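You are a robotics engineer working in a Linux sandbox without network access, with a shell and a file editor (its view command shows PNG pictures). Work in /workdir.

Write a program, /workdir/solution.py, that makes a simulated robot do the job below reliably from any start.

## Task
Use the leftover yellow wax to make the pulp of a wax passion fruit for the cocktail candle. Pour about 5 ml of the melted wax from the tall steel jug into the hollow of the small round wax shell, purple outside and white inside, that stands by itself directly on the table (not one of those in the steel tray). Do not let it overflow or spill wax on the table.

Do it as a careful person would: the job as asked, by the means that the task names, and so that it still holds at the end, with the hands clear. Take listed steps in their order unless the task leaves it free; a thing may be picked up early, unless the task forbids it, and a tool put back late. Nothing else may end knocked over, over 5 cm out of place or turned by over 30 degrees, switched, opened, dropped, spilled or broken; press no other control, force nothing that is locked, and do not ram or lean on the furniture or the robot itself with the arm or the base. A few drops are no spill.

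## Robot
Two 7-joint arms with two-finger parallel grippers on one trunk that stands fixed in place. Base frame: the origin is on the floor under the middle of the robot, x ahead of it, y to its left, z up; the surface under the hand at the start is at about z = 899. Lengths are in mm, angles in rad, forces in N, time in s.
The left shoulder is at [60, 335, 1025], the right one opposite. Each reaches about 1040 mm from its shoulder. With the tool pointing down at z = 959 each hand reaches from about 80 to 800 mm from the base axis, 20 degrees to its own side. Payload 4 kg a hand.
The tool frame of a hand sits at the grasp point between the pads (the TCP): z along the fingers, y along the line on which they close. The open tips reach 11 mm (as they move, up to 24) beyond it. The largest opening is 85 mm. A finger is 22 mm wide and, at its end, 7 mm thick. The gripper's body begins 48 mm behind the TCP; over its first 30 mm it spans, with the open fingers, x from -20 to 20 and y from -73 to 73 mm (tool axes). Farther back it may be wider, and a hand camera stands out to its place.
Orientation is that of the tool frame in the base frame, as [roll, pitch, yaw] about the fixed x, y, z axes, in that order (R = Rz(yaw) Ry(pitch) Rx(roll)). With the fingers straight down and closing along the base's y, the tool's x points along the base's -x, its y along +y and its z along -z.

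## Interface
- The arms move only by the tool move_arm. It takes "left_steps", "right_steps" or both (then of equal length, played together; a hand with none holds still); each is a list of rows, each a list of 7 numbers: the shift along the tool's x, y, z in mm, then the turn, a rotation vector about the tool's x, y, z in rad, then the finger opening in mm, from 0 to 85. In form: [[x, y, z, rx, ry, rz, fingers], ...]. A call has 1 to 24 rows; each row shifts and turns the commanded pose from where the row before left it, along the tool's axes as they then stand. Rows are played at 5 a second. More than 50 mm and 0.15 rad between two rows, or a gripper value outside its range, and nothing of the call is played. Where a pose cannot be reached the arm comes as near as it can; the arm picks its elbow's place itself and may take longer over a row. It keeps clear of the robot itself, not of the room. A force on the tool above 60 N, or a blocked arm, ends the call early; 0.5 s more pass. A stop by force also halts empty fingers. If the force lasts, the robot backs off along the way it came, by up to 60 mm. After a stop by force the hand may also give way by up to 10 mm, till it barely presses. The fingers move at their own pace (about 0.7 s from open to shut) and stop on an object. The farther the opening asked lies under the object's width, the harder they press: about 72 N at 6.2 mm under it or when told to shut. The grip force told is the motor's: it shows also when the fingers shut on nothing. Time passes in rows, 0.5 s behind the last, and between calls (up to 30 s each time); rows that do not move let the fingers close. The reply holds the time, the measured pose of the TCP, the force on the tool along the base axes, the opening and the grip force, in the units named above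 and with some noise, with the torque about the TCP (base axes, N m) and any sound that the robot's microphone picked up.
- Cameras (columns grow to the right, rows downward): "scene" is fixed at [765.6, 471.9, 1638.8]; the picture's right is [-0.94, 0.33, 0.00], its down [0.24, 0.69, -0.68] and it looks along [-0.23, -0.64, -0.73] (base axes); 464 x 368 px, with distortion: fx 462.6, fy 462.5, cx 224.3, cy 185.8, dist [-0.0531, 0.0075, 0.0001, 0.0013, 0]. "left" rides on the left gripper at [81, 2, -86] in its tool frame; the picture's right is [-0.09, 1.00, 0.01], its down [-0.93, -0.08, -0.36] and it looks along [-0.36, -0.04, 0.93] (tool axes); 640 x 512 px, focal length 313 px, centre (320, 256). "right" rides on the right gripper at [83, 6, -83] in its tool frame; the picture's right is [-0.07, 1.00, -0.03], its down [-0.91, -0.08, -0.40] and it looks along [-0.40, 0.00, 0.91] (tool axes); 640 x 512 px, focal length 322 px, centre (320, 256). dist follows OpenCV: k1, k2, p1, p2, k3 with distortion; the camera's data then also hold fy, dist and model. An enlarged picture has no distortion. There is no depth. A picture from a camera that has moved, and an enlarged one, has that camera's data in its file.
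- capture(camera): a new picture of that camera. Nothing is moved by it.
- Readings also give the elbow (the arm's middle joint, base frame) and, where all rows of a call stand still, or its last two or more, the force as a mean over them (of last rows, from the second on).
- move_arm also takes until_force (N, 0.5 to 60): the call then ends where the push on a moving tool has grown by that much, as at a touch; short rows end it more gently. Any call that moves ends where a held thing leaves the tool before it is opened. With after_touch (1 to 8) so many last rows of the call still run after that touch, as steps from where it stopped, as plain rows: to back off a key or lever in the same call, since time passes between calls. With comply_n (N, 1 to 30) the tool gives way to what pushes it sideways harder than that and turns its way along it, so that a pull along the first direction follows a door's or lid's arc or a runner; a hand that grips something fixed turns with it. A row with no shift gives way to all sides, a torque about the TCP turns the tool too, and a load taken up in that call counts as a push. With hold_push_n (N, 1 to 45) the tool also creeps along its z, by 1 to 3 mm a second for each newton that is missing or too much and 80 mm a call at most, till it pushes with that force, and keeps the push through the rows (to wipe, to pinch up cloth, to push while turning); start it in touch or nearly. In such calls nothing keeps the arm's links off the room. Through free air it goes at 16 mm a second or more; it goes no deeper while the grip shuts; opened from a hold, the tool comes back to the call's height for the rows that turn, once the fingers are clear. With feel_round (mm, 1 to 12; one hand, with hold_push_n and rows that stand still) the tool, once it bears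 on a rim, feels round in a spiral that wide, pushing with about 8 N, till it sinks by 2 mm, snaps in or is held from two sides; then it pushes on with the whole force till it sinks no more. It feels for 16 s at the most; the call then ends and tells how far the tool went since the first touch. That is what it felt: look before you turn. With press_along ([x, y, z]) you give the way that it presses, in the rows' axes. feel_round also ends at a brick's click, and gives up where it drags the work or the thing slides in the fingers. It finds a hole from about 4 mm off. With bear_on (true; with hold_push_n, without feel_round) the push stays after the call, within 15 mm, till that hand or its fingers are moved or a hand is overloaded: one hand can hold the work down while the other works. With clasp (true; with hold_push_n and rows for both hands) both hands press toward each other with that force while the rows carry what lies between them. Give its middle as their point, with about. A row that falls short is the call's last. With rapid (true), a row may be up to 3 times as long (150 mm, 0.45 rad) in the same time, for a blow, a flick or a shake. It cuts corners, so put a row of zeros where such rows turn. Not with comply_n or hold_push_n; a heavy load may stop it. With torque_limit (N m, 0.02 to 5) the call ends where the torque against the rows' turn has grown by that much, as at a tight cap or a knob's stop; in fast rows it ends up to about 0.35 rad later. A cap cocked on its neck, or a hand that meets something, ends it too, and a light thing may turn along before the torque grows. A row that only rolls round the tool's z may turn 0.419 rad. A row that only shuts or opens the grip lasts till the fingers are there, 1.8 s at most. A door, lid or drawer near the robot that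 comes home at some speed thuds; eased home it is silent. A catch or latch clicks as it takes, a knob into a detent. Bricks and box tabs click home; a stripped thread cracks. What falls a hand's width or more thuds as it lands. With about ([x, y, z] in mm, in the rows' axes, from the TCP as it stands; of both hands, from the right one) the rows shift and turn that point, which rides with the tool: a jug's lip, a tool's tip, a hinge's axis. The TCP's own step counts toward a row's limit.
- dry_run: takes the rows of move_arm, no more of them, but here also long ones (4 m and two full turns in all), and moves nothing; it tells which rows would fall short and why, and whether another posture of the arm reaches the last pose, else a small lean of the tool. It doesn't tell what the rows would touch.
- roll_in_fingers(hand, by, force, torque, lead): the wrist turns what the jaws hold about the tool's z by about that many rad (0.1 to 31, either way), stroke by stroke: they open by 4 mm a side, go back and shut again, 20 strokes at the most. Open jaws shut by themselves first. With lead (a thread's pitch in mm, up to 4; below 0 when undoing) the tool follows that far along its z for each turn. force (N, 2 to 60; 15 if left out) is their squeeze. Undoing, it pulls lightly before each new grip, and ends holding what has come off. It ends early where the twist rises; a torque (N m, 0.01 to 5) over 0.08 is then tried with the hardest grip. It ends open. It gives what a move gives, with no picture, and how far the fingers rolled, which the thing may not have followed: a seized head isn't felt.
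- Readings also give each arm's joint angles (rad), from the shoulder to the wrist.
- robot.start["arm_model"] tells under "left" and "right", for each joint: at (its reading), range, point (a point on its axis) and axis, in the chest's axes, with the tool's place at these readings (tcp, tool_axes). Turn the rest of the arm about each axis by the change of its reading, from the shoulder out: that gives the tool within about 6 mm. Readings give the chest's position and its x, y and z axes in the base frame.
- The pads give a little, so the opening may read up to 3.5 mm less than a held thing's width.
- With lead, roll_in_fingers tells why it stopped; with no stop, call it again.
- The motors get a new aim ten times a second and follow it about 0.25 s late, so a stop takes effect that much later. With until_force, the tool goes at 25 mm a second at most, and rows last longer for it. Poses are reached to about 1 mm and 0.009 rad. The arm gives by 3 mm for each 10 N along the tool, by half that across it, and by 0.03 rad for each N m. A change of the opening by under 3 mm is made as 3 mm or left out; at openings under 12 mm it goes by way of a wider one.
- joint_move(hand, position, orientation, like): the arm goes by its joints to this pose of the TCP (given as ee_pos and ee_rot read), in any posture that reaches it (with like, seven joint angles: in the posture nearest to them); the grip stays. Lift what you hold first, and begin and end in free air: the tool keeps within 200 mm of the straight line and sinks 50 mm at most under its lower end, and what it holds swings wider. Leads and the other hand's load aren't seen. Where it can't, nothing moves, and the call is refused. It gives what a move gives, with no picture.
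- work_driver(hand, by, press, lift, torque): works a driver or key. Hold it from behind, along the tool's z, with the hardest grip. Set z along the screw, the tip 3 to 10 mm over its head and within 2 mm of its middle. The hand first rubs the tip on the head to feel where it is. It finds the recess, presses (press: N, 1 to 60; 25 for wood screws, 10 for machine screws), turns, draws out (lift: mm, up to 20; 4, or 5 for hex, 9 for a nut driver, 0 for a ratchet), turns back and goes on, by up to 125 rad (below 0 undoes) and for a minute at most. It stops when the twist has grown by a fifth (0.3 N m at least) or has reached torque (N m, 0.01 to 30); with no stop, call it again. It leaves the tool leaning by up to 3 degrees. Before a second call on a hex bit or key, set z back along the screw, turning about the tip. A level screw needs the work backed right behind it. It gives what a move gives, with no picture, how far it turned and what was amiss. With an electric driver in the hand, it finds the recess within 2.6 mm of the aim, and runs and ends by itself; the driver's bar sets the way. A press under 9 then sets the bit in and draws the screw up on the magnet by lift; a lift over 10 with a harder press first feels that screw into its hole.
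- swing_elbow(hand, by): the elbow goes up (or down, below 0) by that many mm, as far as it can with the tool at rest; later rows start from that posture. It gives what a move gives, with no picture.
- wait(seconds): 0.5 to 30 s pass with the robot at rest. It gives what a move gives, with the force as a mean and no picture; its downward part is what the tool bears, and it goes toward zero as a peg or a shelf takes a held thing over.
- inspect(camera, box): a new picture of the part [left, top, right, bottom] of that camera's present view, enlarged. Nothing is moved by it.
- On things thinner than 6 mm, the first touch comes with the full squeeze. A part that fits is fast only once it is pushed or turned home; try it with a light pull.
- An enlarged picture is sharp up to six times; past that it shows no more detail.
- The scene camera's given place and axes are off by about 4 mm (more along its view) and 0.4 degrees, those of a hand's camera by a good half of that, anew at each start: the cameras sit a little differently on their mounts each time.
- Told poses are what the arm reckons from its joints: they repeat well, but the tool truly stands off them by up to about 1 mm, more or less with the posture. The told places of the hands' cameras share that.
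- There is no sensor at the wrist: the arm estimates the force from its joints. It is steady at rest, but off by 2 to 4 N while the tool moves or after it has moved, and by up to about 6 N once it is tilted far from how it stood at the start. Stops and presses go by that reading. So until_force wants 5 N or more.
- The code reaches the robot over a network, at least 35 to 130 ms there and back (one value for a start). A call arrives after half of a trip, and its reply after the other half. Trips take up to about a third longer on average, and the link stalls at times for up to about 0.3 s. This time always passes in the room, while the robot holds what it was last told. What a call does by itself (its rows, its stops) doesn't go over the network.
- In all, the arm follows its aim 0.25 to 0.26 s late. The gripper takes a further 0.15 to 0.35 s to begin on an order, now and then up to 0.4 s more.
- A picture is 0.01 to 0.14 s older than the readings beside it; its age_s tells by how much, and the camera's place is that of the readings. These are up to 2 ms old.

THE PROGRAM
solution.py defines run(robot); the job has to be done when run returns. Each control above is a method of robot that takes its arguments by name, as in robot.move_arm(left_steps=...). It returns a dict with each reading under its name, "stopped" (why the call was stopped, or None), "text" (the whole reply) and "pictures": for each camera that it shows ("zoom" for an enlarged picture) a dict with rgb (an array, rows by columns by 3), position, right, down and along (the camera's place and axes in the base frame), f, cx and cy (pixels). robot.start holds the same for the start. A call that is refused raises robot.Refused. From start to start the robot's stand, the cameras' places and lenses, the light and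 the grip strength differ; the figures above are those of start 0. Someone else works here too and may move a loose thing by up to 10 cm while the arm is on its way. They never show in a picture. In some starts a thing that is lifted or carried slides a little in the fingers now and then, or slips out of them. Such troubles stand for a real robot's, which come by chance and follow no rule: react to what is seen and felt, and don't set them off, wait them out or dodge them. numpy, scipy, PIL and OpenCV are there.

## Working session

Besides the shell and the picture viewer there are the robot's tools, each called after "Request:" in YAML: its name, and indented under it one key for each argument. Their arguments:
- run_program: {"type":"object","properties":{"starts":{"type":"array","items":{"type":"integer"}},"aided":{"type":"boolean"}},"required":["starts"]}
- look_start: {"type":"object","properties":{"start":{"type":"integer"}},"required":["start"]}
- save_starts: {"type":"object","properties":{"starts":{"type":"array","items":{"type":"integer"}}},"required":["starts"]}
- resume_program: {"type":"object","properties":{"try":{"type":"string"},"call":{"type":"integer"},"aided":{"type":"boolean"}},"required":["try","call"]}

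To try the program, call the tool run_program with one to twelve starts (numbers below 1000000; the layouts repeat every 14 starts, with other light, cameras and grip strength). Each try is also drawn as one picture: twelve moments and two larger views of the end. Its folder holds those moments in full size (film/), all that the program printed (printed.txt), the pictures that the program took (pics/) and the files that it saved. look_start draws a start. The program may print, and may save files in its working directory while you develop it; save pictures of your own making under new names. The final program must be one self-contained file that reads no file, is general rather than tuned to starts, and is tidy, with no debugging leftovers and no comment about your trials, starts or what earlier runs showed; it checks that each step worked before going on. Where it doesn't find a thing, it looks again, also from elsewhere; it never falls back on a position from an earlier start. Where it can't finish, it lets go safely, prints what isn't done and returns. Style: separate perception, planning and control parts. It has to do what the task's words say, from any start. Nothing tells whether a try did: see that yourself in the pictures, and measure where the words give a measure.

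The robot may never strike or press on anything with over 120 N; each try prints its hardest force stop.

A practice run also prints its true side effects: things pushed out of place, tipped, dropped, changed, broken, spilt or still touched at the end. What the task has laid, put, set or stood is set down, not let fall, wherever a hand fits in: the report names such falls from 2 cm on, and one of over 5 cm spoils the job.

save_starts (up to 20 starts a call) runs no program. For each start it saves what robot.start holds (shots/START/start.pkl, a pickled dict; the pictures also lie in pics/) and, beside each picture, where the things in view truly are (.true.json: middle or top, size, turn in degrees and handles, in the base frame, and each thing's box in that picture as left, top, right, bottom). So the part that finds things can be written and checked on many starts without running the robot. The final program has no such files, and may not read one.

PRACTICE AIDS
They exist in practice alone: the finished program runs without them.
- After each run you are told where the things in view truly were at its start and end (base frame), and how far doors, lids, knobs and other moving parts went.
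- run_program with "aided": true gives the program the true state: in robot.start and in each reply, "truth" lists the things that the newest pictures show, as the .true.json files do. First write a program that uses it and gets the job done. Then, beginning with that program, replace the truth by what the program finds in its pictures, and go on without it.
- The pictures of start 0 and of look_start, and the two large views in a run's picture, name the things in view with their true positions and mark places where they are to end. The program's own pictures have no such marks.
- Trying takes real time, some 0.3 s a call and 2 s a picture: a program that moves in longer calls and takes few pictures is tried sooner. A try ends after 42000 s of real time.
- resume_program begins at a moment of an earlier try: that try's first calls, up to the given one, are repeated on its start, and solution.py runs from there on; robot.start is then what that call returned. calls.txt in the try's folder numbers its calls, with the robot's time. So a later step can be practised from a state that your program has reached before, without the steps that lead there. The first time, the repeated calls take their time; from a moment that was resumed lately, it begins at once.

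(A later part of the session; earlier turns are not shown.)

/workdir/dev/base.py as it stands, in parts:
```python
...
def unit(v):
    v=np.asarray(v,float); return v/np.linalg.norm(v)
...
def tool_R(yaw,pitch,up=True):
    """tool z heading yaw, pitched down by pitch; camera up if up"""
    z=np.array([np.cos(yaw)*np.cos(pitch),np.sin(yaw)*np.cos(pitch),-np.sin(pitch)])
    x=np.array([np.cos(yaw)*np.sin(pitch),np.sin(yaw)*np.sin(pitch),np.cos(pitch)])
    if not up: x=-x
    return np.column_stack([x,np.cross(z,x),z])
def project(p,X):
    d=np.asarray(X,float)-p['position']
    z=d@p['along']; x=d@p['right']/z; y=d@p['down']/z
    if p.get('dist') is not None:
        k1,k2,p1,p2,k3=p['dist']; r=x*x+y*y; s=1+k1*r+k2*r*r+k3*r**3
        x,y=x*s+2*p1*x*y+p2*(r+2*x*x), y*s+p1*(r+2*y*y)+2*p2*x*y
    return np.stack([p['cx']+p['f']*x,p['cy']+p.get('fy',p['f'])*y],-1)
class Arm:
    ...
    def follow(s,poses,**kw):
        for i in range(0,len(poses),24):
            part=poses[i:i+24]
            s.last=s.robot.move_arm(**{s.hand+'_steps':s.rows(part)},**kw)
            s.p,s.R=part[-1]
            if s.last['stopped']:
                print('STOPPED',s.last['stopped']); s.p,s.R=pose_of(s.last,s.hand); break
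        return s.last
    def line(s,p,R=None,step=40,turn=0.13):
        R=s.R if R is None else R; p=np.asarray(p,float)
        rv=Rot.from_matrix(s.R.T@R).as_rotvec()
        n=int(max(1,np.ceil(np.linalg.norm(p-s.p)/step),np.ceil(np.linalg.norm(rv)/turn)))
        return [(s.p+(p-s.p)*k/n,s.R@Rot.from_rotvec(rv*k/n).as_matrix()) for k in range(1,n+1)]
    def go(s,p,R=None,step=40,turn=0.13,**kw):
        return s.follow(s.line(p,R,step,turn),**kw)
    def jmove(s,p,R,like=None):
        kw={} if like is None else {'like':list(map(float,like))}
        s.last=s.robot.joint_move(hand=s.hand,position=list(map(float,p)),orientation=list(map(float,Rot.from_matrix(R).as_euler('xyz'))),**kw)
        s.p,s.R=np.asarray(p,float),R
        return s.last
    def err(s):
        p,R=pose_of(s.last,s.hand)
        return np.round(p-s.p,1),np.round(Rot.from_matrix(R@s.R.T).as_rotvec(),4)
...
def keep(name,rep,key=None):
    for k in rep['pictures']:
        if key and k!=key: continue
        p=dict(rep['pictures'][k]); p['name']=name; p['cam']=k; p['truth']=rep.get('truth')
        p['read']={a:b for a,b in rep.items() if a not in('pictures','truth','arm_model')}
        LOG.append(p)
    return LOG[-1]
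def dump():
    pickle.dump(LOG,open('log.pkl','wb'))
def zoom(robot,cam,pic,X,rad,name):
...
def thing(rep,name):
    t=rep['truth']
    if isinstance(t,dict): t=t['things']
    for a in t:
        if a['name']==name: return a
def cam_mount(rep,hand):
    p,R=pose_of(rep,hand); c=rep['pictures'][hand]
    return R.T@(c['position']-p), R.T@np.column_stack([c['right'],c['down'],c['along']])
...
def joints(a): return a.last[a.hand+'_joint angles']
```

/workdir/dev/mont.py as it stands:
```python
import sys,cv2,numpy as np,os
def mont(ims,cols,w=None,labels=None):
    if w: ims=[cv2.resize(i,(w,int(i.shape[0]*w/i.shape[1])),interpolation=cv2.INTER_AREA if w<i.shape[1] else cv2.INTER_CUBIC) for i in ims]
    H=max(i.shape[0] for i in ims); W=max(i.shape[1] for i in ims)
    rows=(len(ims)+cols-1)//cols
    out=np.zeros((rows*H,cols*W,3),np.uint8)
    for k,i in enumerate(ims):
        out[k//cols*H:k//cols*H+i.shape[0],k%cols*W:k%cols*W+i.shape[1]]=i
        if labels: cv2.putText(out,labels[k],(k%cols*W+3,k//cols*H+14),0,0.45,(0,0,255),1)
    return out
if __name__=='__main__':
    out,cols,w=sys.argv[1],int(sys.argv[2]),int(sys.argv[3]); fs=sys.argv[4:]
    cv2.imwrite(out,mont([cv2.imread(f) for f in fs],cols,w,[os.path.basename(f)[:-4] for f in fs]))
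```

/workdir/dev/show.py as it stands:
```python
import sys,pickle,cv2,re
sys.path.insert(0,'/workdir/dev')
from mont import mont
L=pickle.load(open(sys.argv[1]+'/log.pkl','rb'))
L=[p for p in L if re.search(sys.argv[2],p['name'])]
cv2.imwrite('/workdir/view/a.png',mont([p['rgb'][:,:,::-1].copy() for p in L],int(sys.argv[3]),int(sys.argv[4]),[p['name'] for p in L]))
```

View /workdir/view/a.png

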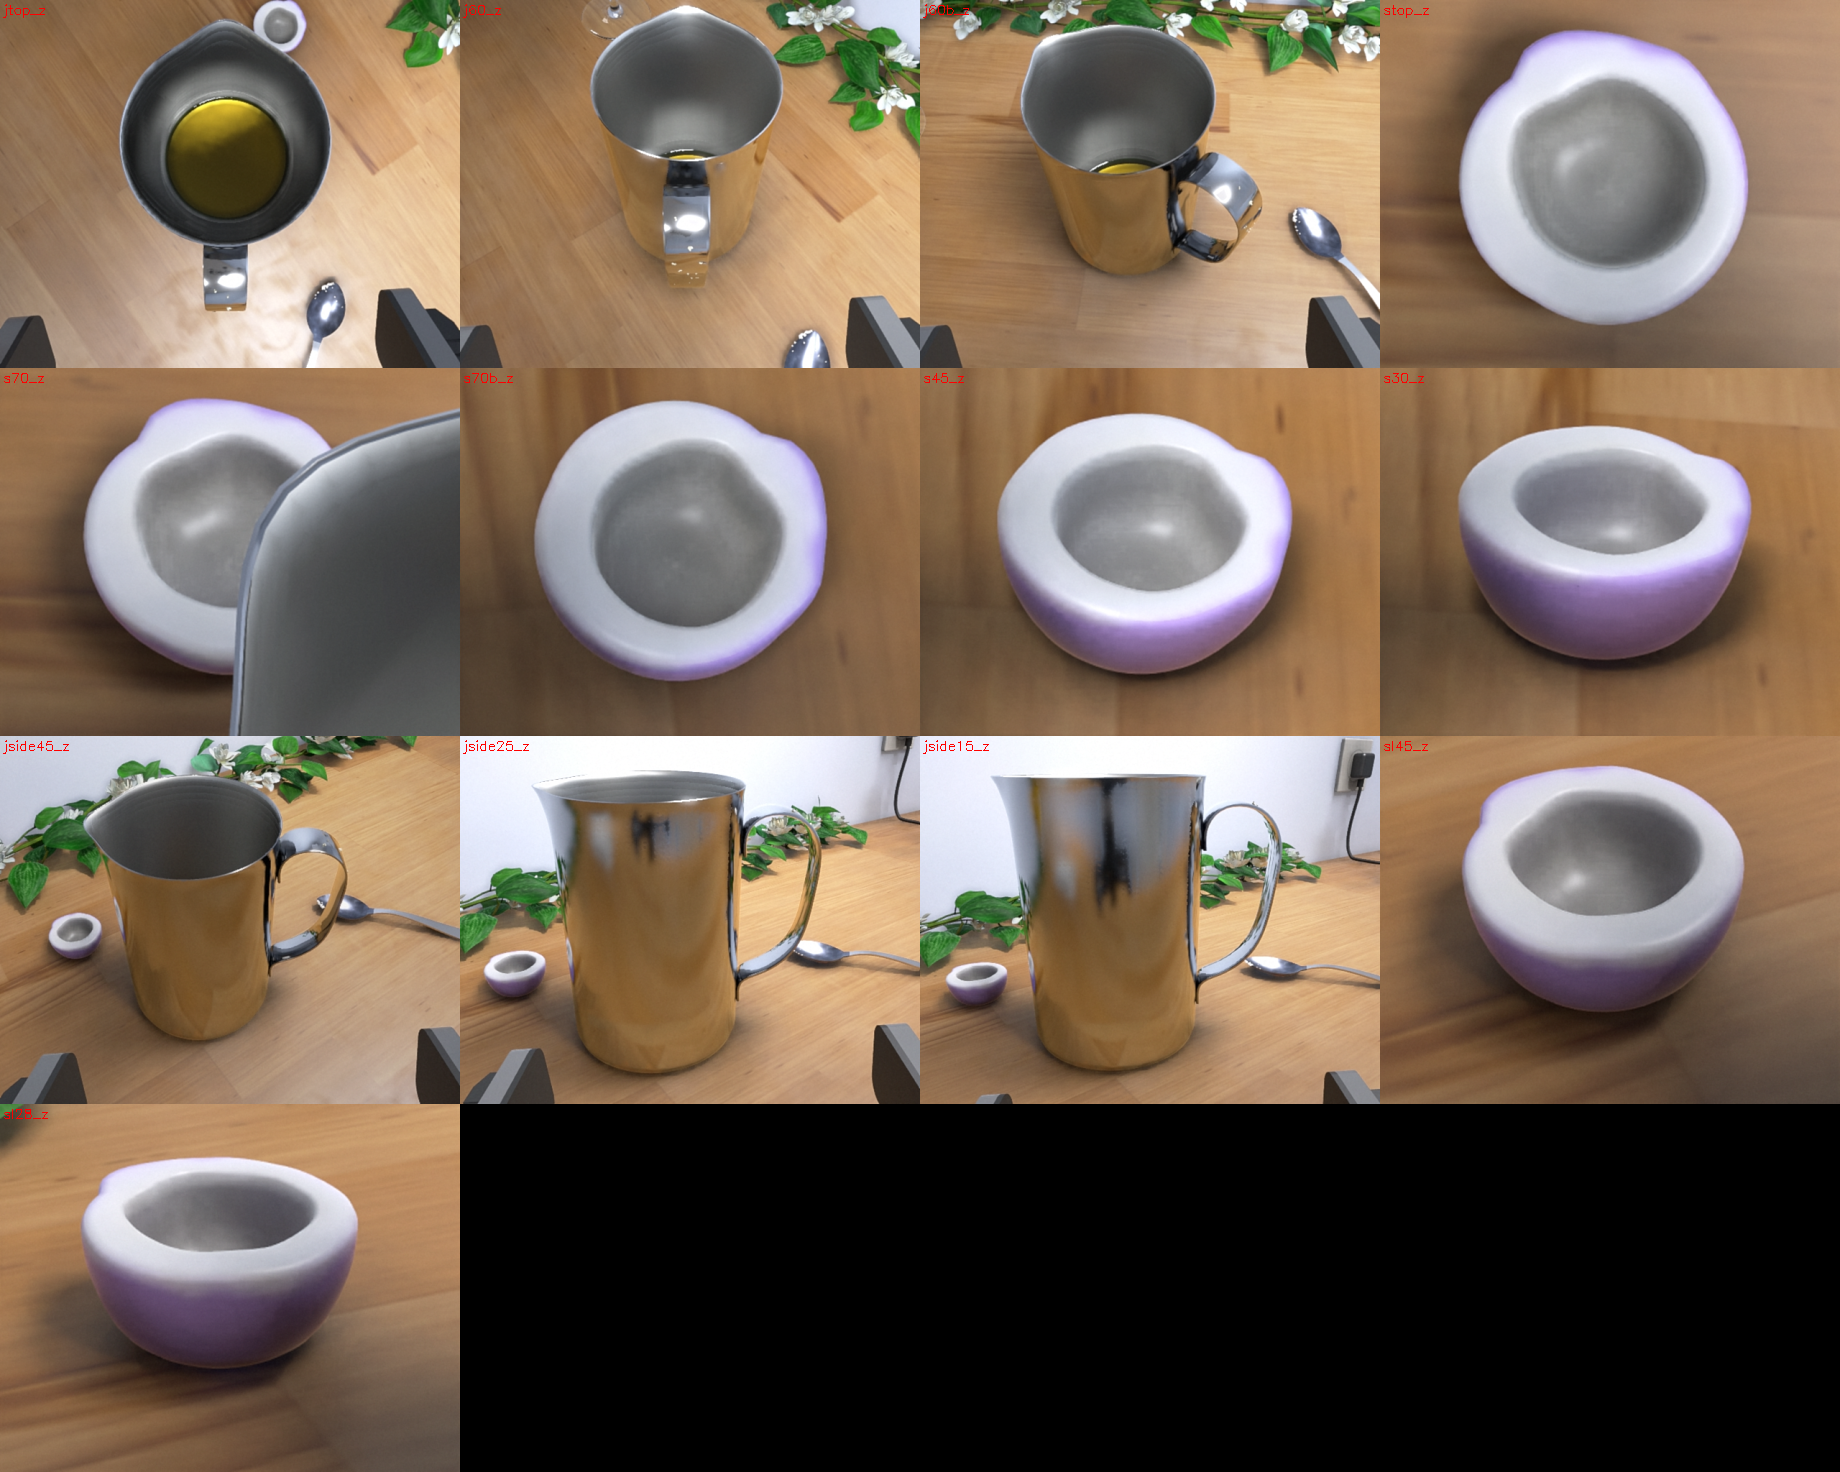

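```bash
cd /workdir; cat > dev/meas.py <<'EOF'
import sys; sys.path.insert(0,'/workdir/dev')
from base import *
from mont import mont
def load(d): return {p['name']:p for p in pickle.load(open(d+'/log.pkl','rb'))}
def rect(p,O,u,v,ur,vr,s,grid=10):
    a=np.arange(ur[0],ur[1],1/s); b=np.arange(vr[1],vr[0],-1/s)
    A,B=np.meshgrid(a,b)
    uv=project(p,np.array(O)+A[...,None]*u+B[...,None]*v).astype(np.float32)-0.5
    im=cv2.remap(p['rgb'][:,:,::-1].copy(),uv[...,0],uv[...,1],cv2.INTER_CUBIC)
    if grid:
        ov=im.copy()
        for x in np.arange(np.ceil(ur[0]/grid)*grid,ur[1],grid):
            c=int((x-ur[0])*s); cv2.line(ov,(c,0),(c,im.shape[0]),(255,255,0),1); cv2.putText(im,'%g'%x,(c+1,10),0,0.35,(0,0,255),1); cv2.putText(ov,'%g'%x,(c+1,10),0,0.35,(0,0,255),1)
        for y in np.arange(np.ceil(vr[0]/grid)*grid,vr[1],grid):
            r=int((vr[1]-y)*s); cv2.line(ov,(0,r),(im.shape[1],r),(255,255,0),1); cv2.putText(im,'%g'%y,(0,r-1),0,0.35,(0,0,255),1); cv2.putText(ov,'%g'%y,(0,r-1),0,0.35,(0,0,255),1)
        im=cv2.addWeighted(im,0.75,ov,0.25,0)
    return im
if __name__=='__main__':
    L=load('runs/003_start0'); y=np.radians(52); u=np.array([np.cos(y),np.sin(y),0]); v=np.array([-u[1],u[0],0]); Z=np.array([0,0,1.])
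    O=np.array([689,-47,899.])+u*15
    a=rect(L['jside15_z'],O,u,Z,(-100,75),(-10,165),5)
    b=rect(L['jtop_z'],O+155*Z,u,v,(-100,75),(-87,88),5)
    cv2.imwrite('view/a.png',mont([a,b],2))
EOF
python3 dev/meas.py
```

```text
(no output)
```

View /workdir/view/a.png

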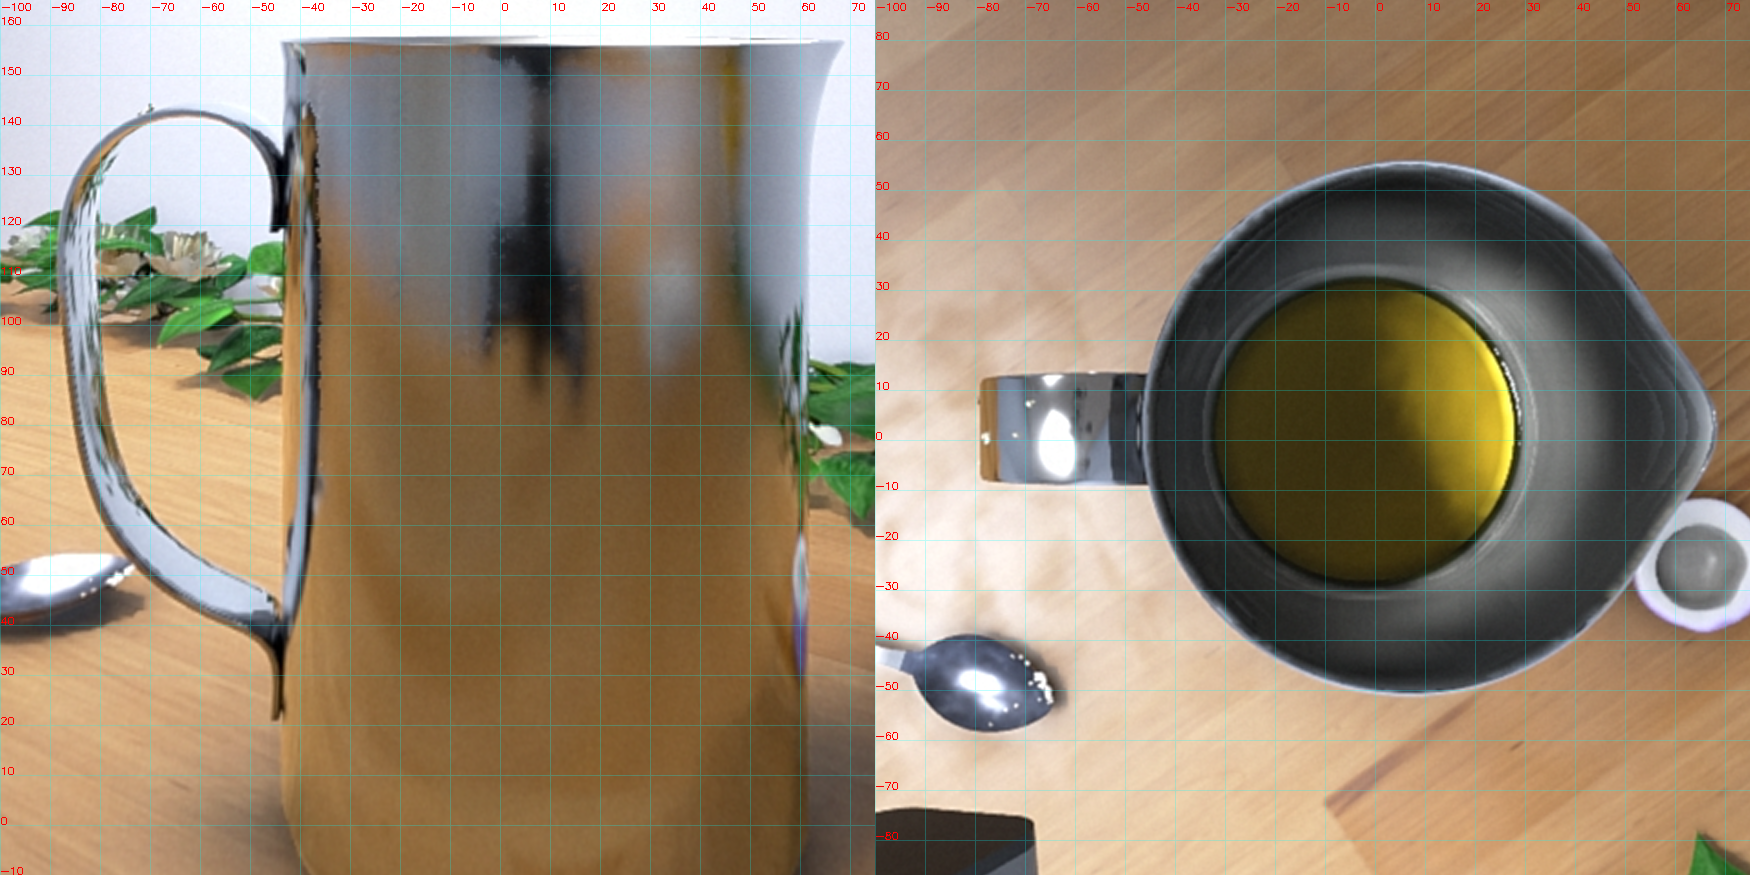

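```bash
cd /workdir; cat >> dev/base.py <<'EOF'
class Kin:
    def __init__(s,start,hand):
        m=start['arm_model'][hand]; A=np.array(start['chest axes']).T; o=np.array(start['chest position'])
        s.at=np.array(m['at']); s.lo,s.hi=np.array(m['range']).T
        s.pt=np.array(m['point'])@A.T+o; s.ax=np.array(m['axis'])@A.T; s.ax/=np.linalg.norm(s.ax,axis=1)[:,None]
        s.tcp=A@m['tcp']+o; s.R=Rot.from_matrix(A@np.array(m['tool_axes']).T).as_matrix()
    def fk(s,q):
        R=np.eye(3); t=np.zeros(3); P=[];A=[]
        Qs=Rot.from_rotvec(s.ax*(np.asarray(q)-s.at)[:,None]).as_matrix()
        for i in range(7):
            P.append(R@s.pt[i]+t); A.append(R@s.ax[i])
            t=t+R@(s.pt[i]-Qs[i]@s.pt[i]); R=R@Qs[i]
        return R@s.tcp+t,R@s.R,np.array(P),np.array(A)
    def ik(s,p,R,q0,it=60):
        q=np.array(q0,float)
        for k in range(it):
            x,Q,P,A=s.fk(q)
            e=np.r_[(p-x)/300,Rot.from_matrix(R@Q.T).as_rotvec()]
            if np.linalg.norm(e)<1e-3: break
            J=np.vstack([np.cross(A,x-P).T/300,A.T])
            d=J.T@np.linalg.solve(J@J.T+0.003*np.eye(6),e)
            q=np.clip(q+d*min(1,0.3/np.abs(d).max()),s.lo+.05,s.hi-.05)
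        return q,np.linalg.norm(e)
Z=np.array([0,0,1.])
def jugR(yaw,tilt): return Rot.from_euler('ZY',[yaw,tilt]).as_matrix()
LIP=np.array([60.,0,155])
GR=np.array([[0,0,1.],[-1,0,0],[0,-1,0]]).T   # tool axes in jug frame
EOF
cat > dev/k1.py <<'EOF'
import sys; sys.path.insert(0,'/workdir/dev')
from base import *
import json
np.set_printoptions(precision=2,suppress=True,linewidth=200)
print(np.linalg.det(GR))
for i in range(14):
    S=pickle.load(open(f'shots/{i}/start.pkl','rb')); S['truth']=json.load(open(f'shots/{i}/pics/000_scene.true.json'))
    jug=thing(S,'steel pouring jug'); sh=thing(S,'wax fruit shell')
    H=np.array(jug['handles'][0]); yaw=np.radians(jug['yaw']); C=np.array(sh['centre'])
    K=Kin(S,'left')
    q,e=K.ik(H,jugR(yaw,0)@GR,[0.2,0.7,-0.4,1.9,0,-1.1,0.2])
    Rj=jugR(np.radians(50),np.radians(80))
    q2,e2=K.ik(C+35*Z+Rj@(np.array([-94,0,105])-LIP),Rj@GR,q)
    print(i,q,round(e,3),K.fk(q)[2][[3,5]].round().ravel(),q2,round(e2,3),K.fk(q2)[2][[3,5]].round().ravel())
EOF
python3 dev/k1.py
```

```text
1.0
0 [ 0.35  0.92 -0.39  1.95  0.07 -1.24  0.29] 0.0 [ 375.  221. 1282.  401.   87.  999.] [-0.21  1.   -0.96  1.7   0.28 -0.71 -0.83] 0.0 [ 403.  410. 1256.  514.  169. 1088.]
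1 [ 0.19  0.95 -0.39  1.78  0.42 -1.04  0.12] 0.0 [ 396.  271. 1271.  481.  129. 1004.] [-0.19  1.03 -0.92  1.54  0.38 -0.59 -0.95] 0.0 [ 411.  404. 1245.  560.  174. 1092.]
2 [ 0.    1.   -0.43  1.71  1.09 -1.03 -0.21] 0.0 [ 414.  335. 1253.  526.  200.  992.] [-0.15  0.94 -0.79  1.69  0.38 -0.74 -1.05] 0.0 [ 393.  388. 1276.  522.  179. 1080.]
3 [-0.14  0.93 -0.37  1.94  1.21 -1.18 -0.17] 0.0 [ 391.  381. 1279.  477.  279.  994.] [-0.27  0.83 -0.73  1.91  0.49 -0.87 -1.17] 0.0 [ 354.  418. 1312.  474.  241. 1082.]
4 [ 0.16  0.93 -0.43  1.88  0.69 -1.07  0.04] 0.0 [ 391.  282. 1280.  453.  139. 1007.] [-0.09  0.93 -0.86  1.71  0.2  -0.76 -0.88] 0.0 [ 393.  366. 1280.  497.  134. 1096.]
5 [ 0.13  0.97 -0.4   1.77  0.61 -1.03  0.03] 0.001 [ 404.  292. 1264.  494.  154.  996.] [-0.18  1.   -0.87  1.6   0.4  -0.65 -0.99] 0.0 [ 405.  401. 1255.  547.  178. 1084.]
6 [ 0.36  1.04 -0.43  1.6   0.37 -0.95  0.16] 0.0 [ 400.  207. 1240.  477.   33.  990.] [ 0.07  1.09 -0.93  1.45  0.09 -0.68 -0.67] 0.0 [ 431.  313. 1222.  532.   52. 1079.]
7 [ 0.02  0.98 -0.44  1.78  1.1  -1.05 -0.19] 0.0 [ 407.  330. 1263.  506.  192.  998.] [-0.07  0.92 -0.82  1.76  0.21 -0.82 -0.91] 0.0 [ 390.  360. 1285.  483.  135. 1086.]
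8 [ 0.08  0.91 -0.39  1.93  0.65 -1.12  0.05] 0.0 [ 389.  309. 1287.  457.  185. 1006.] [-0.28  0.89 -0.85  1.81  0.42 -0.75 -1.06] 0.0 [ 369.  426. 1294.  497.  219. 1095.]
9 [ 0.04  0.96 -0.43  1.81  0.94 -1.05 -0.1 ] 0.0 [ 403.  321. 1268.  493.  185.  999.] [-0.11  0.92 -0.83  1.75  0.26 -0.79 -0.94] 0.0 [ 388.  374. 1284.  492.  152. 1087.]
10 [ 0.35  0.92 -0.4   2.03  0.15 -1.29  0.27] 0.0 [ 376.  222. 1281.  380.   98.  992.] [-0.19  0.99 -0.92  1.74  0.28 -0.76 -0.85] 0.0 [ 401.  402. 1261.  501.  166. 1080.]
11 [ 0.19  0.89 -0.39  2.04  0.42 -1.22  0.17] 0.0 [ 380.  275. 1292.  411.  156. 1003.] [-0.3   0.87 -0.88  1.91  0.37 -0.82 -0.99] 0.0 [ 363.  431. 1299.  468.  219. 1092.]
12 [ 0.23  0.91 -0.41  1.97  0.45 -1.16  0.16] 0.0 [ 382.  260. 1286.  420.  126. 1004.] [-0.14  0.92 -0.9   1.78  0.22 -0.79 -0.87] 0.0 [ 388.  386. 1282.  482.  153. 1093.]
13 [ 0.41  0.94 -0.4   1.98 -0.06 -1.33  0.33] 0.0 [ 371.  200. 1276.  374.   70.  990.] [-0.22  0.97 -0.96  1.86  0.23 -0.84 -0.8 ] 0.0 [ 394.  414. 1267.  468.  173. 1079.]
```

```bash
cd /workdir; cat >> dev/base.py <<'EOF'
def watch_pose(mount,target,yaw,pitch,dist,off,roll=np.pi/2):
    V=tool_R(yaw,pitch); v=V[:,2]; w=np.cos(roll)*V[:,0]+np.sin(roll)*np.cross(v,V[:,0])
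    z=np.cos(off)*v+np.sin(off)*w; x=-np.sin(off)*v+np.cos(off)*w
    R=np.column_stack([x,np.cross(z,x),z])
    return np.asarray(target)-v*dist-R@mount[0],R
def yellow(rgb):
    f=cv2.GaussianBlur(rgb,(0,0),1.2).astype(float); r,g,b=f[...,0],f[...,1],f[...,2]
    return (b<0.4*g)&(g>0.72*r)&(g<1.05*r)&(g>40)
D=np.radians
EOF
cat > dev/ex3.py <<'EOF'
def run(robot):
    S=robot.start
    jug=thing(S,'steel pouring jug'); sh=thing(S,'wax fruit shell')
    H=np.array(jug['handles'][0]); yaw=np.radians(jug['yaw']); C=np.array(sh['centre']); C[2]=sh['foot_top_z'][1]; T=jug['foot_top_z'][0]
    Rj=jugR(yaw,0); O=H-Rj@[-94.3,0,100]
    R=Arm(robot,'right'); L=Arm(robot,'left')
    mR=cam_mount(S,'right'); mL=cam_mount(S,'left')
    def look(arm,name,X,rad):
        p=keep(name,robot.capture(camera=arm.hand))
        zoom(robot,arm.hand,p,X,rad,name+'_z')
        return p
    def st(n):
        r=L.last; j=thing(r,'steel pouring jug')
        print(n,r['clock'],joints(L),L.err(),r['left_gripper_width'],r['left_grasp_force'],r['left_wrist_force'],r['left_moment'],j and (j['centre'],j['tilt'],j['yaw']))
    sc=S['pictures']['scene']
    try:
        G=np.array([-94.5,0,105])
        psi=D(50)
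        R.go([450,-250,1200])
        R.jmove(*watch_pose(mR,C,psi+D(50),D(33),420,D(45))); print(joints(R),R.err())
        P=O+Rj@G; Q=Rj@GR
        L.jmove(P-Q[:,2]*130+60*Z,Q,like=[0.2,0.9,-0.4,1.9,0.3,-1.1,0.2]); st('pre')
        L.grip=36
        L.go(P-Q[:,2]*80); look(L,'pre',P,60)
        L.go(P,step=12); st('at'); look(L,'at',P,50); look(R,'rat',P,70)
        L.grip=0
        L.go(P); L.go(P); st('shut'); look(L,'shut',P,50); look(R,'rshut',P,70)
        L.go(P+20*Z,step=4); st('lift'); look(L,'lift',P,50); look(R,'rlift',P,70)
        lip0=O+Rj@LIP+20*Z
        def at(lip,y,t):
            Rj=jugR(y,t); return lip+Rj@(G-LIP),Rj@GR
        u=jugR(psi,0)[:,0]
        lip1=C-5*u+22*Z
        path=[]
        for k in range(1,41):
            t=D(76)*k/40; a=min(1,k/30); lip=lip0+(lip1-lip0)*a
            lip[2]=max(lip1[2],T+20+155*np.cos(t)-8.5*np.sin(t))
            path.append(at(lip,yaw+(psi-yaw)*a,t))
        L.follow(path); st('tilt')
        R.go(*watch_pose(mR,C,psi+D(50),D(30),320,D(45))); print(joints(R),R.err())
        pr=look(R,'rtilt',C+15*Z,45); look(L,'tilt',L.p,50); zoom(robot,'scene',sc,C+60*Z,150,'stilt_z')
        t=76; seen=0
        while t<92:
            t+=2 if t<81 else (0.3 if not seen else 0.15)
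            lip=lip1.copy(); lip[2]=max(lip1[2],T+15+155*np.cos(D(t))-8.5*np.sin(D(t)))
            L.follow([at(lip,psi,D(t))]); 
            z=zoom(robot,'right',pr,C+8*Z,32,'p%.2f'%t); n=yellow(z['rgb']).sum(); st('%.2f %d'%(t,n))
            zoom(robot,'scene',sc,C+10*Z,50,'s%.2f'%t)
            if n>300 or seen:
                seen+=1
                for k in range(4):
                    robot.wait(seconds=1.0)
                    z=zoom(robot,'right',pr,C+8*Z,32,'p%.2f_%d'%(t,k)); n=yellow(z['rgb']).sum(); print('   ',n)
                if seen>4: break
        L.follow(L.line(*path[-1],turn=0.1)+path[::-1][1:10])
        look(R,'rend',C+8*Z,32);zoom(robot,'scene',sc,C+10*Z,50,'send')
    finally:
        dump()
EOF
cat dev/base.py dev/ex3.py > solution.py
```

```text
(no output)
```

Request:
run_program:
  starts: [0]
  aided: true

```text
start 0: the program ran to its end; ended at 88 s after 89 calls; force stops 0; side effects: pot tipped; spilled 26 ml or g; pot is still touched; something was spilt; picture: runs/004_start0/film.png
truly, at the start (base frame, mm): steel pouring jug middle [689.0, -47.0, 977.0], turned 52.0 degrees; wax fruit shell middle [800.0, 28.0, 910.0], turned -103.0 degrees; cardboard wick holder middle [785.0, 199.0, 1066.0], turned -130.0 degrees; kitchen scale tare button middle [603.0, 412.0, 918.0], slid to -0.0 (shut 0.0, open 2.0); cocktail glass candle middle [782.0, 200.0, 1002.0], turned -130.0 degrees; waxy teaspoon middle [649.0, -209.0, 905.0], turned 34.0 degrees
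truly, at the end (base frame, mm): steel pouring jug middle [728.0, -63.0, 1022.0], turned 50.0 degrees; wax fruit shell middle [800.0, 28.0, 910.0], turned -103.0 degrees; garland stem middle [919.0, -159.0, 925.0], turned to 0.2 degrees (shut 0.0, open 70.0); garland stem middle [927.0, -86.0, 931.0], turned to 0.0 degrees (shut 0.0, open 70.0); garland stem middle [916.0, -241.0, 931.0], turned to 0.0 degrees (shut 0.0, open 70.0); silk flower garland middle [920.0, -6.0, 925.0], turned -93.0 degrees; garland stem middle [902.0, -310.0, 925.0], turned to 0.6 degrees (shut 0.0, open 70.0); garland stem middle [933.0, 75.0, 929.0], turned to 0.0 degrees (shut 0.0, open 70.0); cardboard wick holder middle [785.0, 199.0, 1066.0], turned -130.0 degrees; garland stem middle [910.0, -401.0, 932.0], turned to 0.0 degrees (shut 0.0, open 70.0); cocktail glass candle middle [782.0, 200.0, 1002.0], turned -130.0 degrees; garland stem middle [930.0, 163.0, 926.0], turned to 0.5 degrees (shut 0.0, open 70.0); garland stem middle [907.0, -482.0, 925.0], turned to -0.0 degrees (shut 0.0, open 70.0); garland stem middle [946.0, 248.0, 924.0], turned to 0.0 degrees (shut 0.0, open 70.0)
truly, parts that move: kitchen scale tare button slides from 0 (shut) to 2 (open) mm: -0 at the start, -0 to -0 on the way, -0 at the end; garland stem turns from 0 (shut) to 70 (open) degrees: 0 at the start, 0 to 0 on the way, 0 at the end; garland stem turns from 0 (shut) to 70 (open) degrees: 0.2 at the start, 0.2 to 0.2 on the way, 0.2 at the end; garland stem turns from 0 (shut) to 70 (open) degrees: 0.6 at the start, 0.6 to 0.6 on the way, 0.6 at the end; garland stem turns from 0 (shut) to 70 (open) degrees: 0 at the start, 0 to 0 on the way, 0 at the end; garland stem turns from 0 (shut) to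 70 (open) degrees: 0 at the start, 0 to 0 on the way, 0 at the end; garland stem turns from 0 (shut) to 70 (open) degrees: -0 at the start, -0 to -0 on the way, -0 at the end; garland stem turns from 0 (shut) to 70 (open) degrees: 0 at the start, 0 to 0 on the way, 0 at the end
 ,  0.5, -0.4]), array([ 0.0037, -0.0008,  0.0008])) 85.3 0.0 [2.5, -1.0, 0.0] [-0.19, 0.17, -0.01] ([689.0, -47.0, 977.0], 0, 52.0)
at 23.4 [0.183, 0.997, -0.658, 1.941, 0.075, -1.215, 0.511] (array([ 0. , -0.1,  0.2]), array([ 0.0002, -0.    ,  0.0016])) 36.8 0.0 [1.2, -2.5, -0.3] [-0.12, 0.19, 0.17] ([690.0, -48.0, 977.0], 0, 53.0)
refused [221, 568, 441, 512] 568 is not a number from 0 to 512
shut 26.4 [0.187, 0.995, -0.654, 1.943, 0.07, -1.22, 0.52] (array([-0.5,  0.8,  0. ]), array([ 0.0044, -0.0052,  0.0058])) 3.2 66.5 [1.0, -1.4, 1.5] [0.21, 0.11, 0.31] ([691.0, -48.0, 977.0], 0, 52.0)
refused [221, 568, 441, 512] 568 is not a number from 0 to 512
lift 28.9 [0.168, 0.953, -0.682, 1.944, 0.052, -1.175, 0.518] (array([-0.5,  0.6, -0.1]), array([-0.0002,  0.0001, -0.0002])) 2.9 66.7 [1.2, -2.7, -3.0] [-0.62, 0.37, 0.2] ([691.0, -49.0, 994.0], 2, 52.0)
refused [221, 568, 441, 512] 568 is not a number from 0 to 512
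tilt 38.8 [-0.281, 1.203, -1.267, 1.714, 0.093, -0.695, -0.298] (array([0.8, 0.4, 0.3]), array([-0.0034, -0.002 ,  0.0014])) 3.2 66.6 [0.4, -2.4, -2.8] [-0.38, -0.07, 0.22] ([738.0, -52.0, 1010.0], 77, 49.0)
[-0.239, 0.897, -0.351, 1.244, -1.311, 0.688, 0.768] (array([-0.2, -0.3,  0.7]), array([0.0031, 0.0009, 0.001 ]))
78.00 677 42.8 [-0.293, 1.218, -1.278, 1.707, 0.096, -0.679, -0.314] (array([ 1. ,  0.7, -0. ]), array([ 0.0013, -0.0009, -0.0016])) 3.2 66.2 [0.7, -2.5, -2.5] [-0.25, 0.05, 0.11] ([740.0, -49.0, 1006.0], 79, 50.0)
    653
    636
    745
    592
80.00 828 51.4 [-0.302, 1.223, -1.293, 1.698, 0.087, -0.661, -0.333] (array([1.1, 0.3, 0.2]), array([ 0.0018,  0.0014, -0.0013])) 3.2 67.1 [0.7, -2.3, -2.1] [-0.27, 0.06, 0.08] ([741.0, -48.0, 1010.0], 81, 50.0)
    1292
    891
    1151
    2752
82.00 3632 59.8 [-0.314, 1.237, -1.314, 1.693, 0.087, -0.648, -0.347] (array([ 0.6,  0.2, -0. ]), array([-0.0037, -0.0018, -0.0022])) 3.2 66.8 [0.9, -2.0, -3.0] [-0.37, -0.13, 0.11] ([742.0, -47.0, 1013.0], 83, 47.0)
    852
    863
    1482
    1241
82.15 688 68.3 [-0.314, 1.239, -1.314, 1.693, 0.087, -0.649, -0.346] (array([ 0.3, -0.2, -0. ]), array([-0.0029, -0.005 , -0.0025])) 3.2 66.9 [0.9, -2.1, -1.8] [-0.28, -0.04, 0.13] ([742.0, -47.0, 1013.0], 83, 47.0)
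    1048
    530
    688
    948
82.30 1267 76.8 [-0.318, 1.237, -1.316, 1.693, 0.087, -0.646, -0.346] (array([ 0.5,  0.6, -0. ]), array([ 0.0003, -0.0052, -0.0022])) 3.2 67.0 [0.3, -2.2, -2.0] [-0.3, -0.07, 0.15] ([743.0, -46.0, 1013.0], 83, 47.0)
    1491
    1536
    2036
    3819
```

```bash
cd /workdir; head -8 runs/004_start0/printed.txt; python3 dev/show.py runs/004_start0 '^(pre|at|shut|lift|rat|rshut|rlift|rtilt|tilt|stilt_z|rtilt_z|rend_z)$' 4 460; cp view/a.png view/b.png;  python3 dev/show.py runs/004_start0 '^(p78.00$|p80|p82.00|p82.30_3|s8[02].00|send)' 5 360
```

```text
[-0.278, 0.846, -0.22, 1.056, -1.14, 0.888, 0.522] (array([-0.5,  0.8, -0.2]), array([ 0.003 ,  0.001 , -0.0018]))
pre 19.4 [0.052, 0.757, -0.759, 2.358, 0.005, -1.382, 0.496] (array([-0. ,  0.5, -0.4]), array([ 0.0037, -0.0008,  0.0008])) 85.3 0.0 [2.5, -1.0, 0.0] [-0.19, 0.17, -0.01] ([689.0, -47.0, 977.0], 0, 52.0)
at 23.4 [0.183, 0.997, -0.658, 1.941, 0.075, -1.215, 0.511] (array([ 0. , -0.1,  0.2]), array([ 0.0002, -0.    ,  0.0016])) 36.8 0.0 [1.2, -2.5, -0.3] [-0.12, 0.19, 0.17] ([690.0, -48.0, 977.0], 0, 53.0)
refused [221, 568, 441, 512] 568 is not a number from 0 to 512
shut 26.4 [0.187, 0.995, -0.654, 1.943, 0.07, -1.22, 0.52] (array([-0.5,  0.8,  0. ]), array([ 0.0044, -0.0052,  0.0058])) 3.2 66.5 [1.0, -1.4, 1.5] [0.21, 0.11, 0.31] ([691.0, -48.0, 977.0], 0, 52.0)
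refused [221, 568, 441, 512] 568 is not a number from 0 to 512
```

View /workdir/view/b.png

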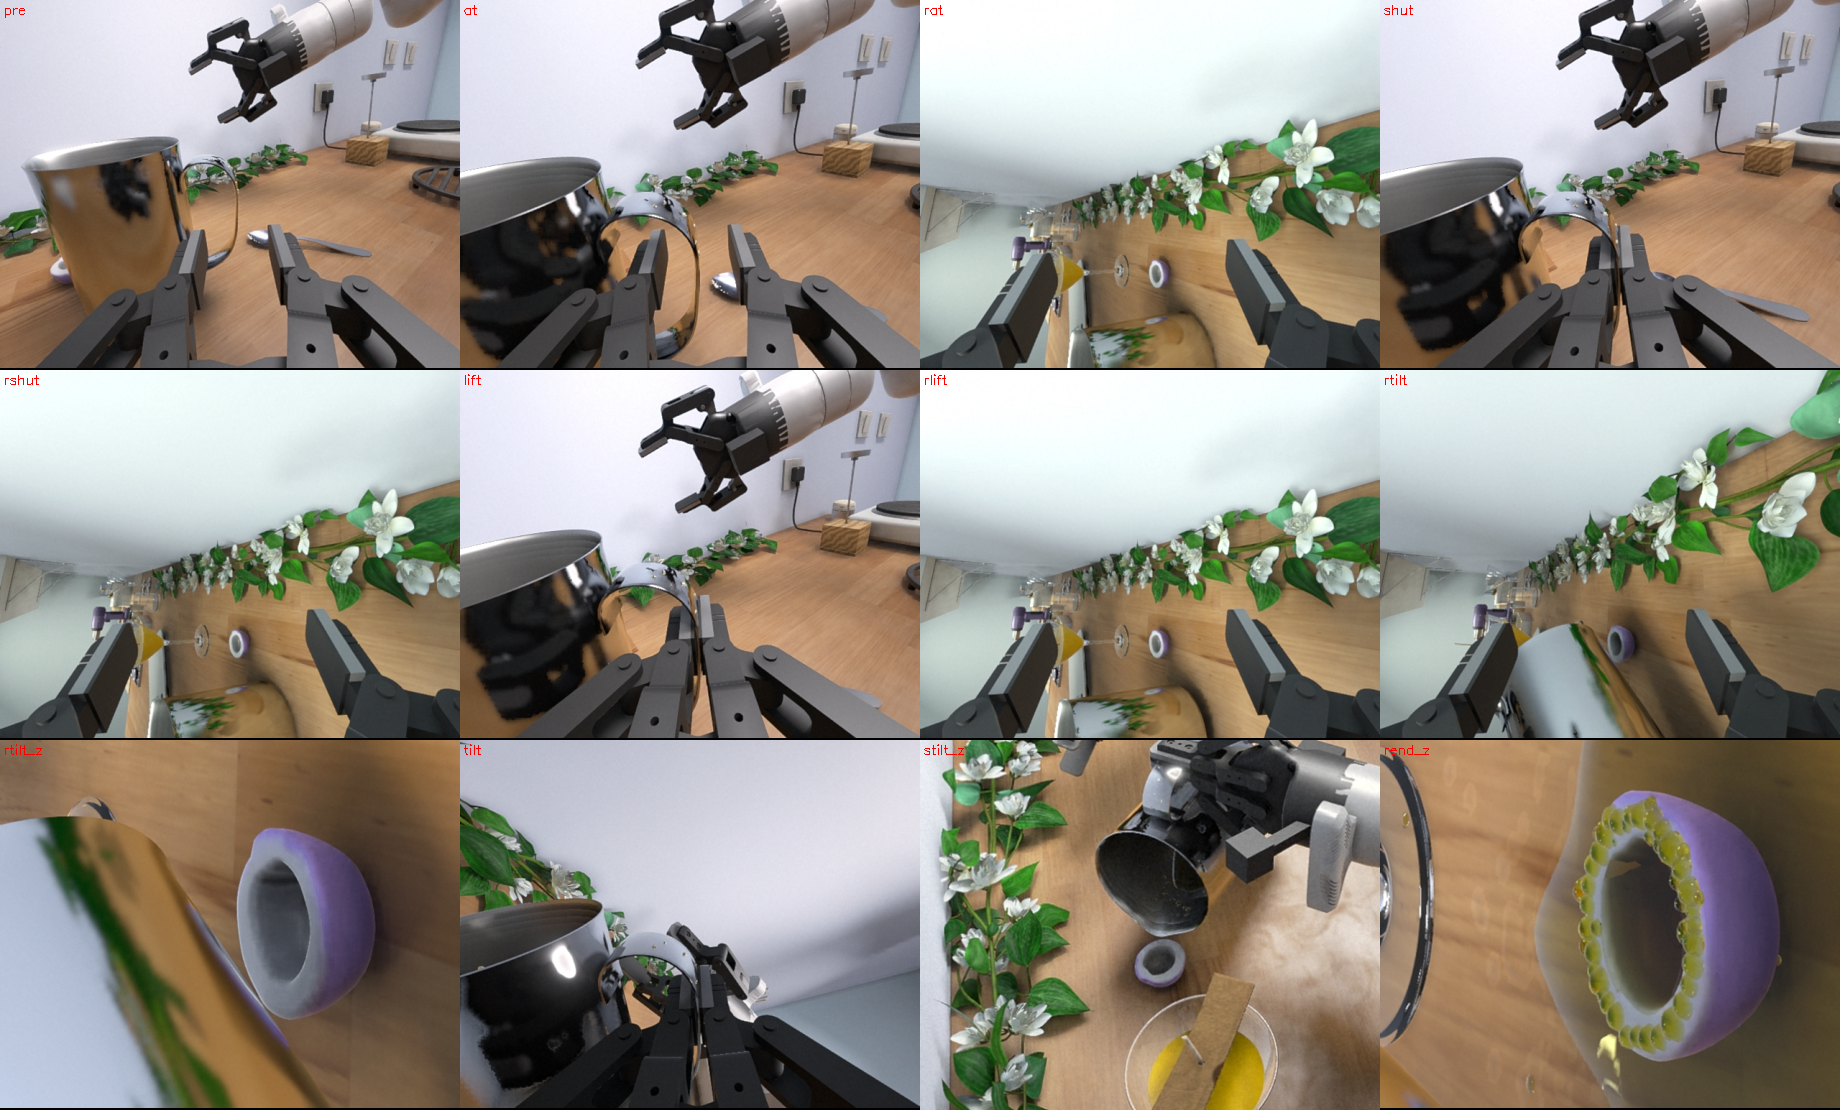

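View /workdir/view/a.png

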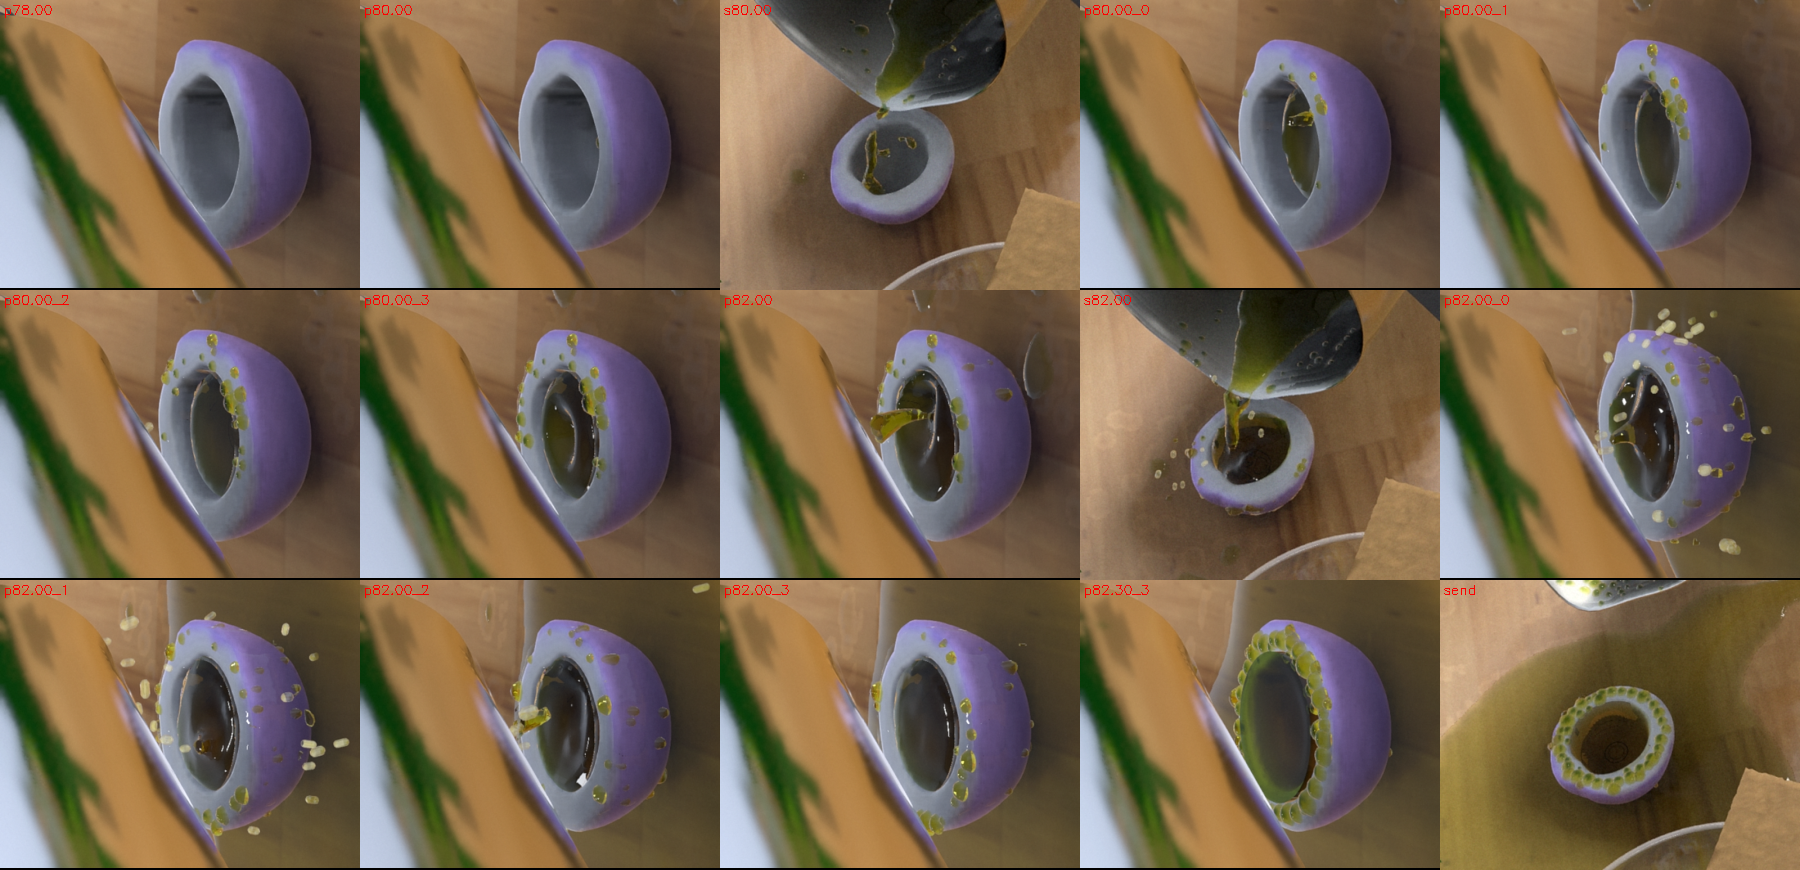

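```bash
cd /workdir; cat >> dev/meas.py <<'EOF'
def upright(p,C,half=26,s=8,grid=0):
    v=unit(C-p['position']); r=unit(np.cross(v,Z)); up=np.cross(r,v)
    return rect(p,C,r,up,(-half,half),(-half*0.7,half*0.7),s,grid)
def chroma(bgr,sig=1.5):
    f=cv2.GaussianBlur(bgr.astype(np.float32),(0,0),sig)+4
    return np.log((f[...,1]+f[...,2])/2/f[...,0])
def heat(a,lo,hi):
    return cv2.applyColorMap(np.clip((a-lo)/(hi-lo)*255,0,255).astype(np.uint8),cv2.COLORMAP_TURBO)
EOF
python3 - <<'EOF'
import sys; sys.path.insert(0,'/workdir/dev')
from meas import *
L=load('runs/004_start0'); C=np.array([800,28,920.])
ims=[]
for n in ['p78.00','p80.00_0','p80.00_1','p80.00_2','p80.00_3','rend_z']:
    u=upright(L[n],C); ims+=[cv2.convertScaleAbs(u,alpha=1.6),heat(chroma(u),-0.3,0.7)]
    print(n,L[n]['f'])
cv2.imwrite('view/a.png',mont(ims,4))
EOF
sed -n 30,60p runs/004_start0/calls.txt | tr '\n' ';'
```

```text
p78.00 2354.6
p80.00_0 2354.6
p80.00_1 2354.6
p80.00_2 2354.6
p80.00_3 2354.6
rend_z 2354.6
30 43.2 s inspect;31 44.8 s wait;32 45.0 s inspect;33 46.6 s wait;34 46.8 s inspect;35 48.5 s wait;36 48.6 s inspect;37 50.2 s wait;38 50.5 s inspect;39 51.4 s move_arm;40 51.5 s inspect;41 51.7 s inspect;42 53.3 s wait;43 53.5 s inspect;44 55.1 s wait;45 55.3 s inspect;46 57.0 s wait;47 57.1 s inspect;48 58.8 s wait;49 58.9 s inspect;50 59.8 s move_arm;51 59.9 s inspect;52 60.1 s inspect;53 61.8 s wait;54 61.9 s inspect;55 63.6 s wait;56 63.7 s inspect;57 65.4 s wait;58 65.5 s inspect;59 67.2 s wait;60 67.5 s inspect;
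```

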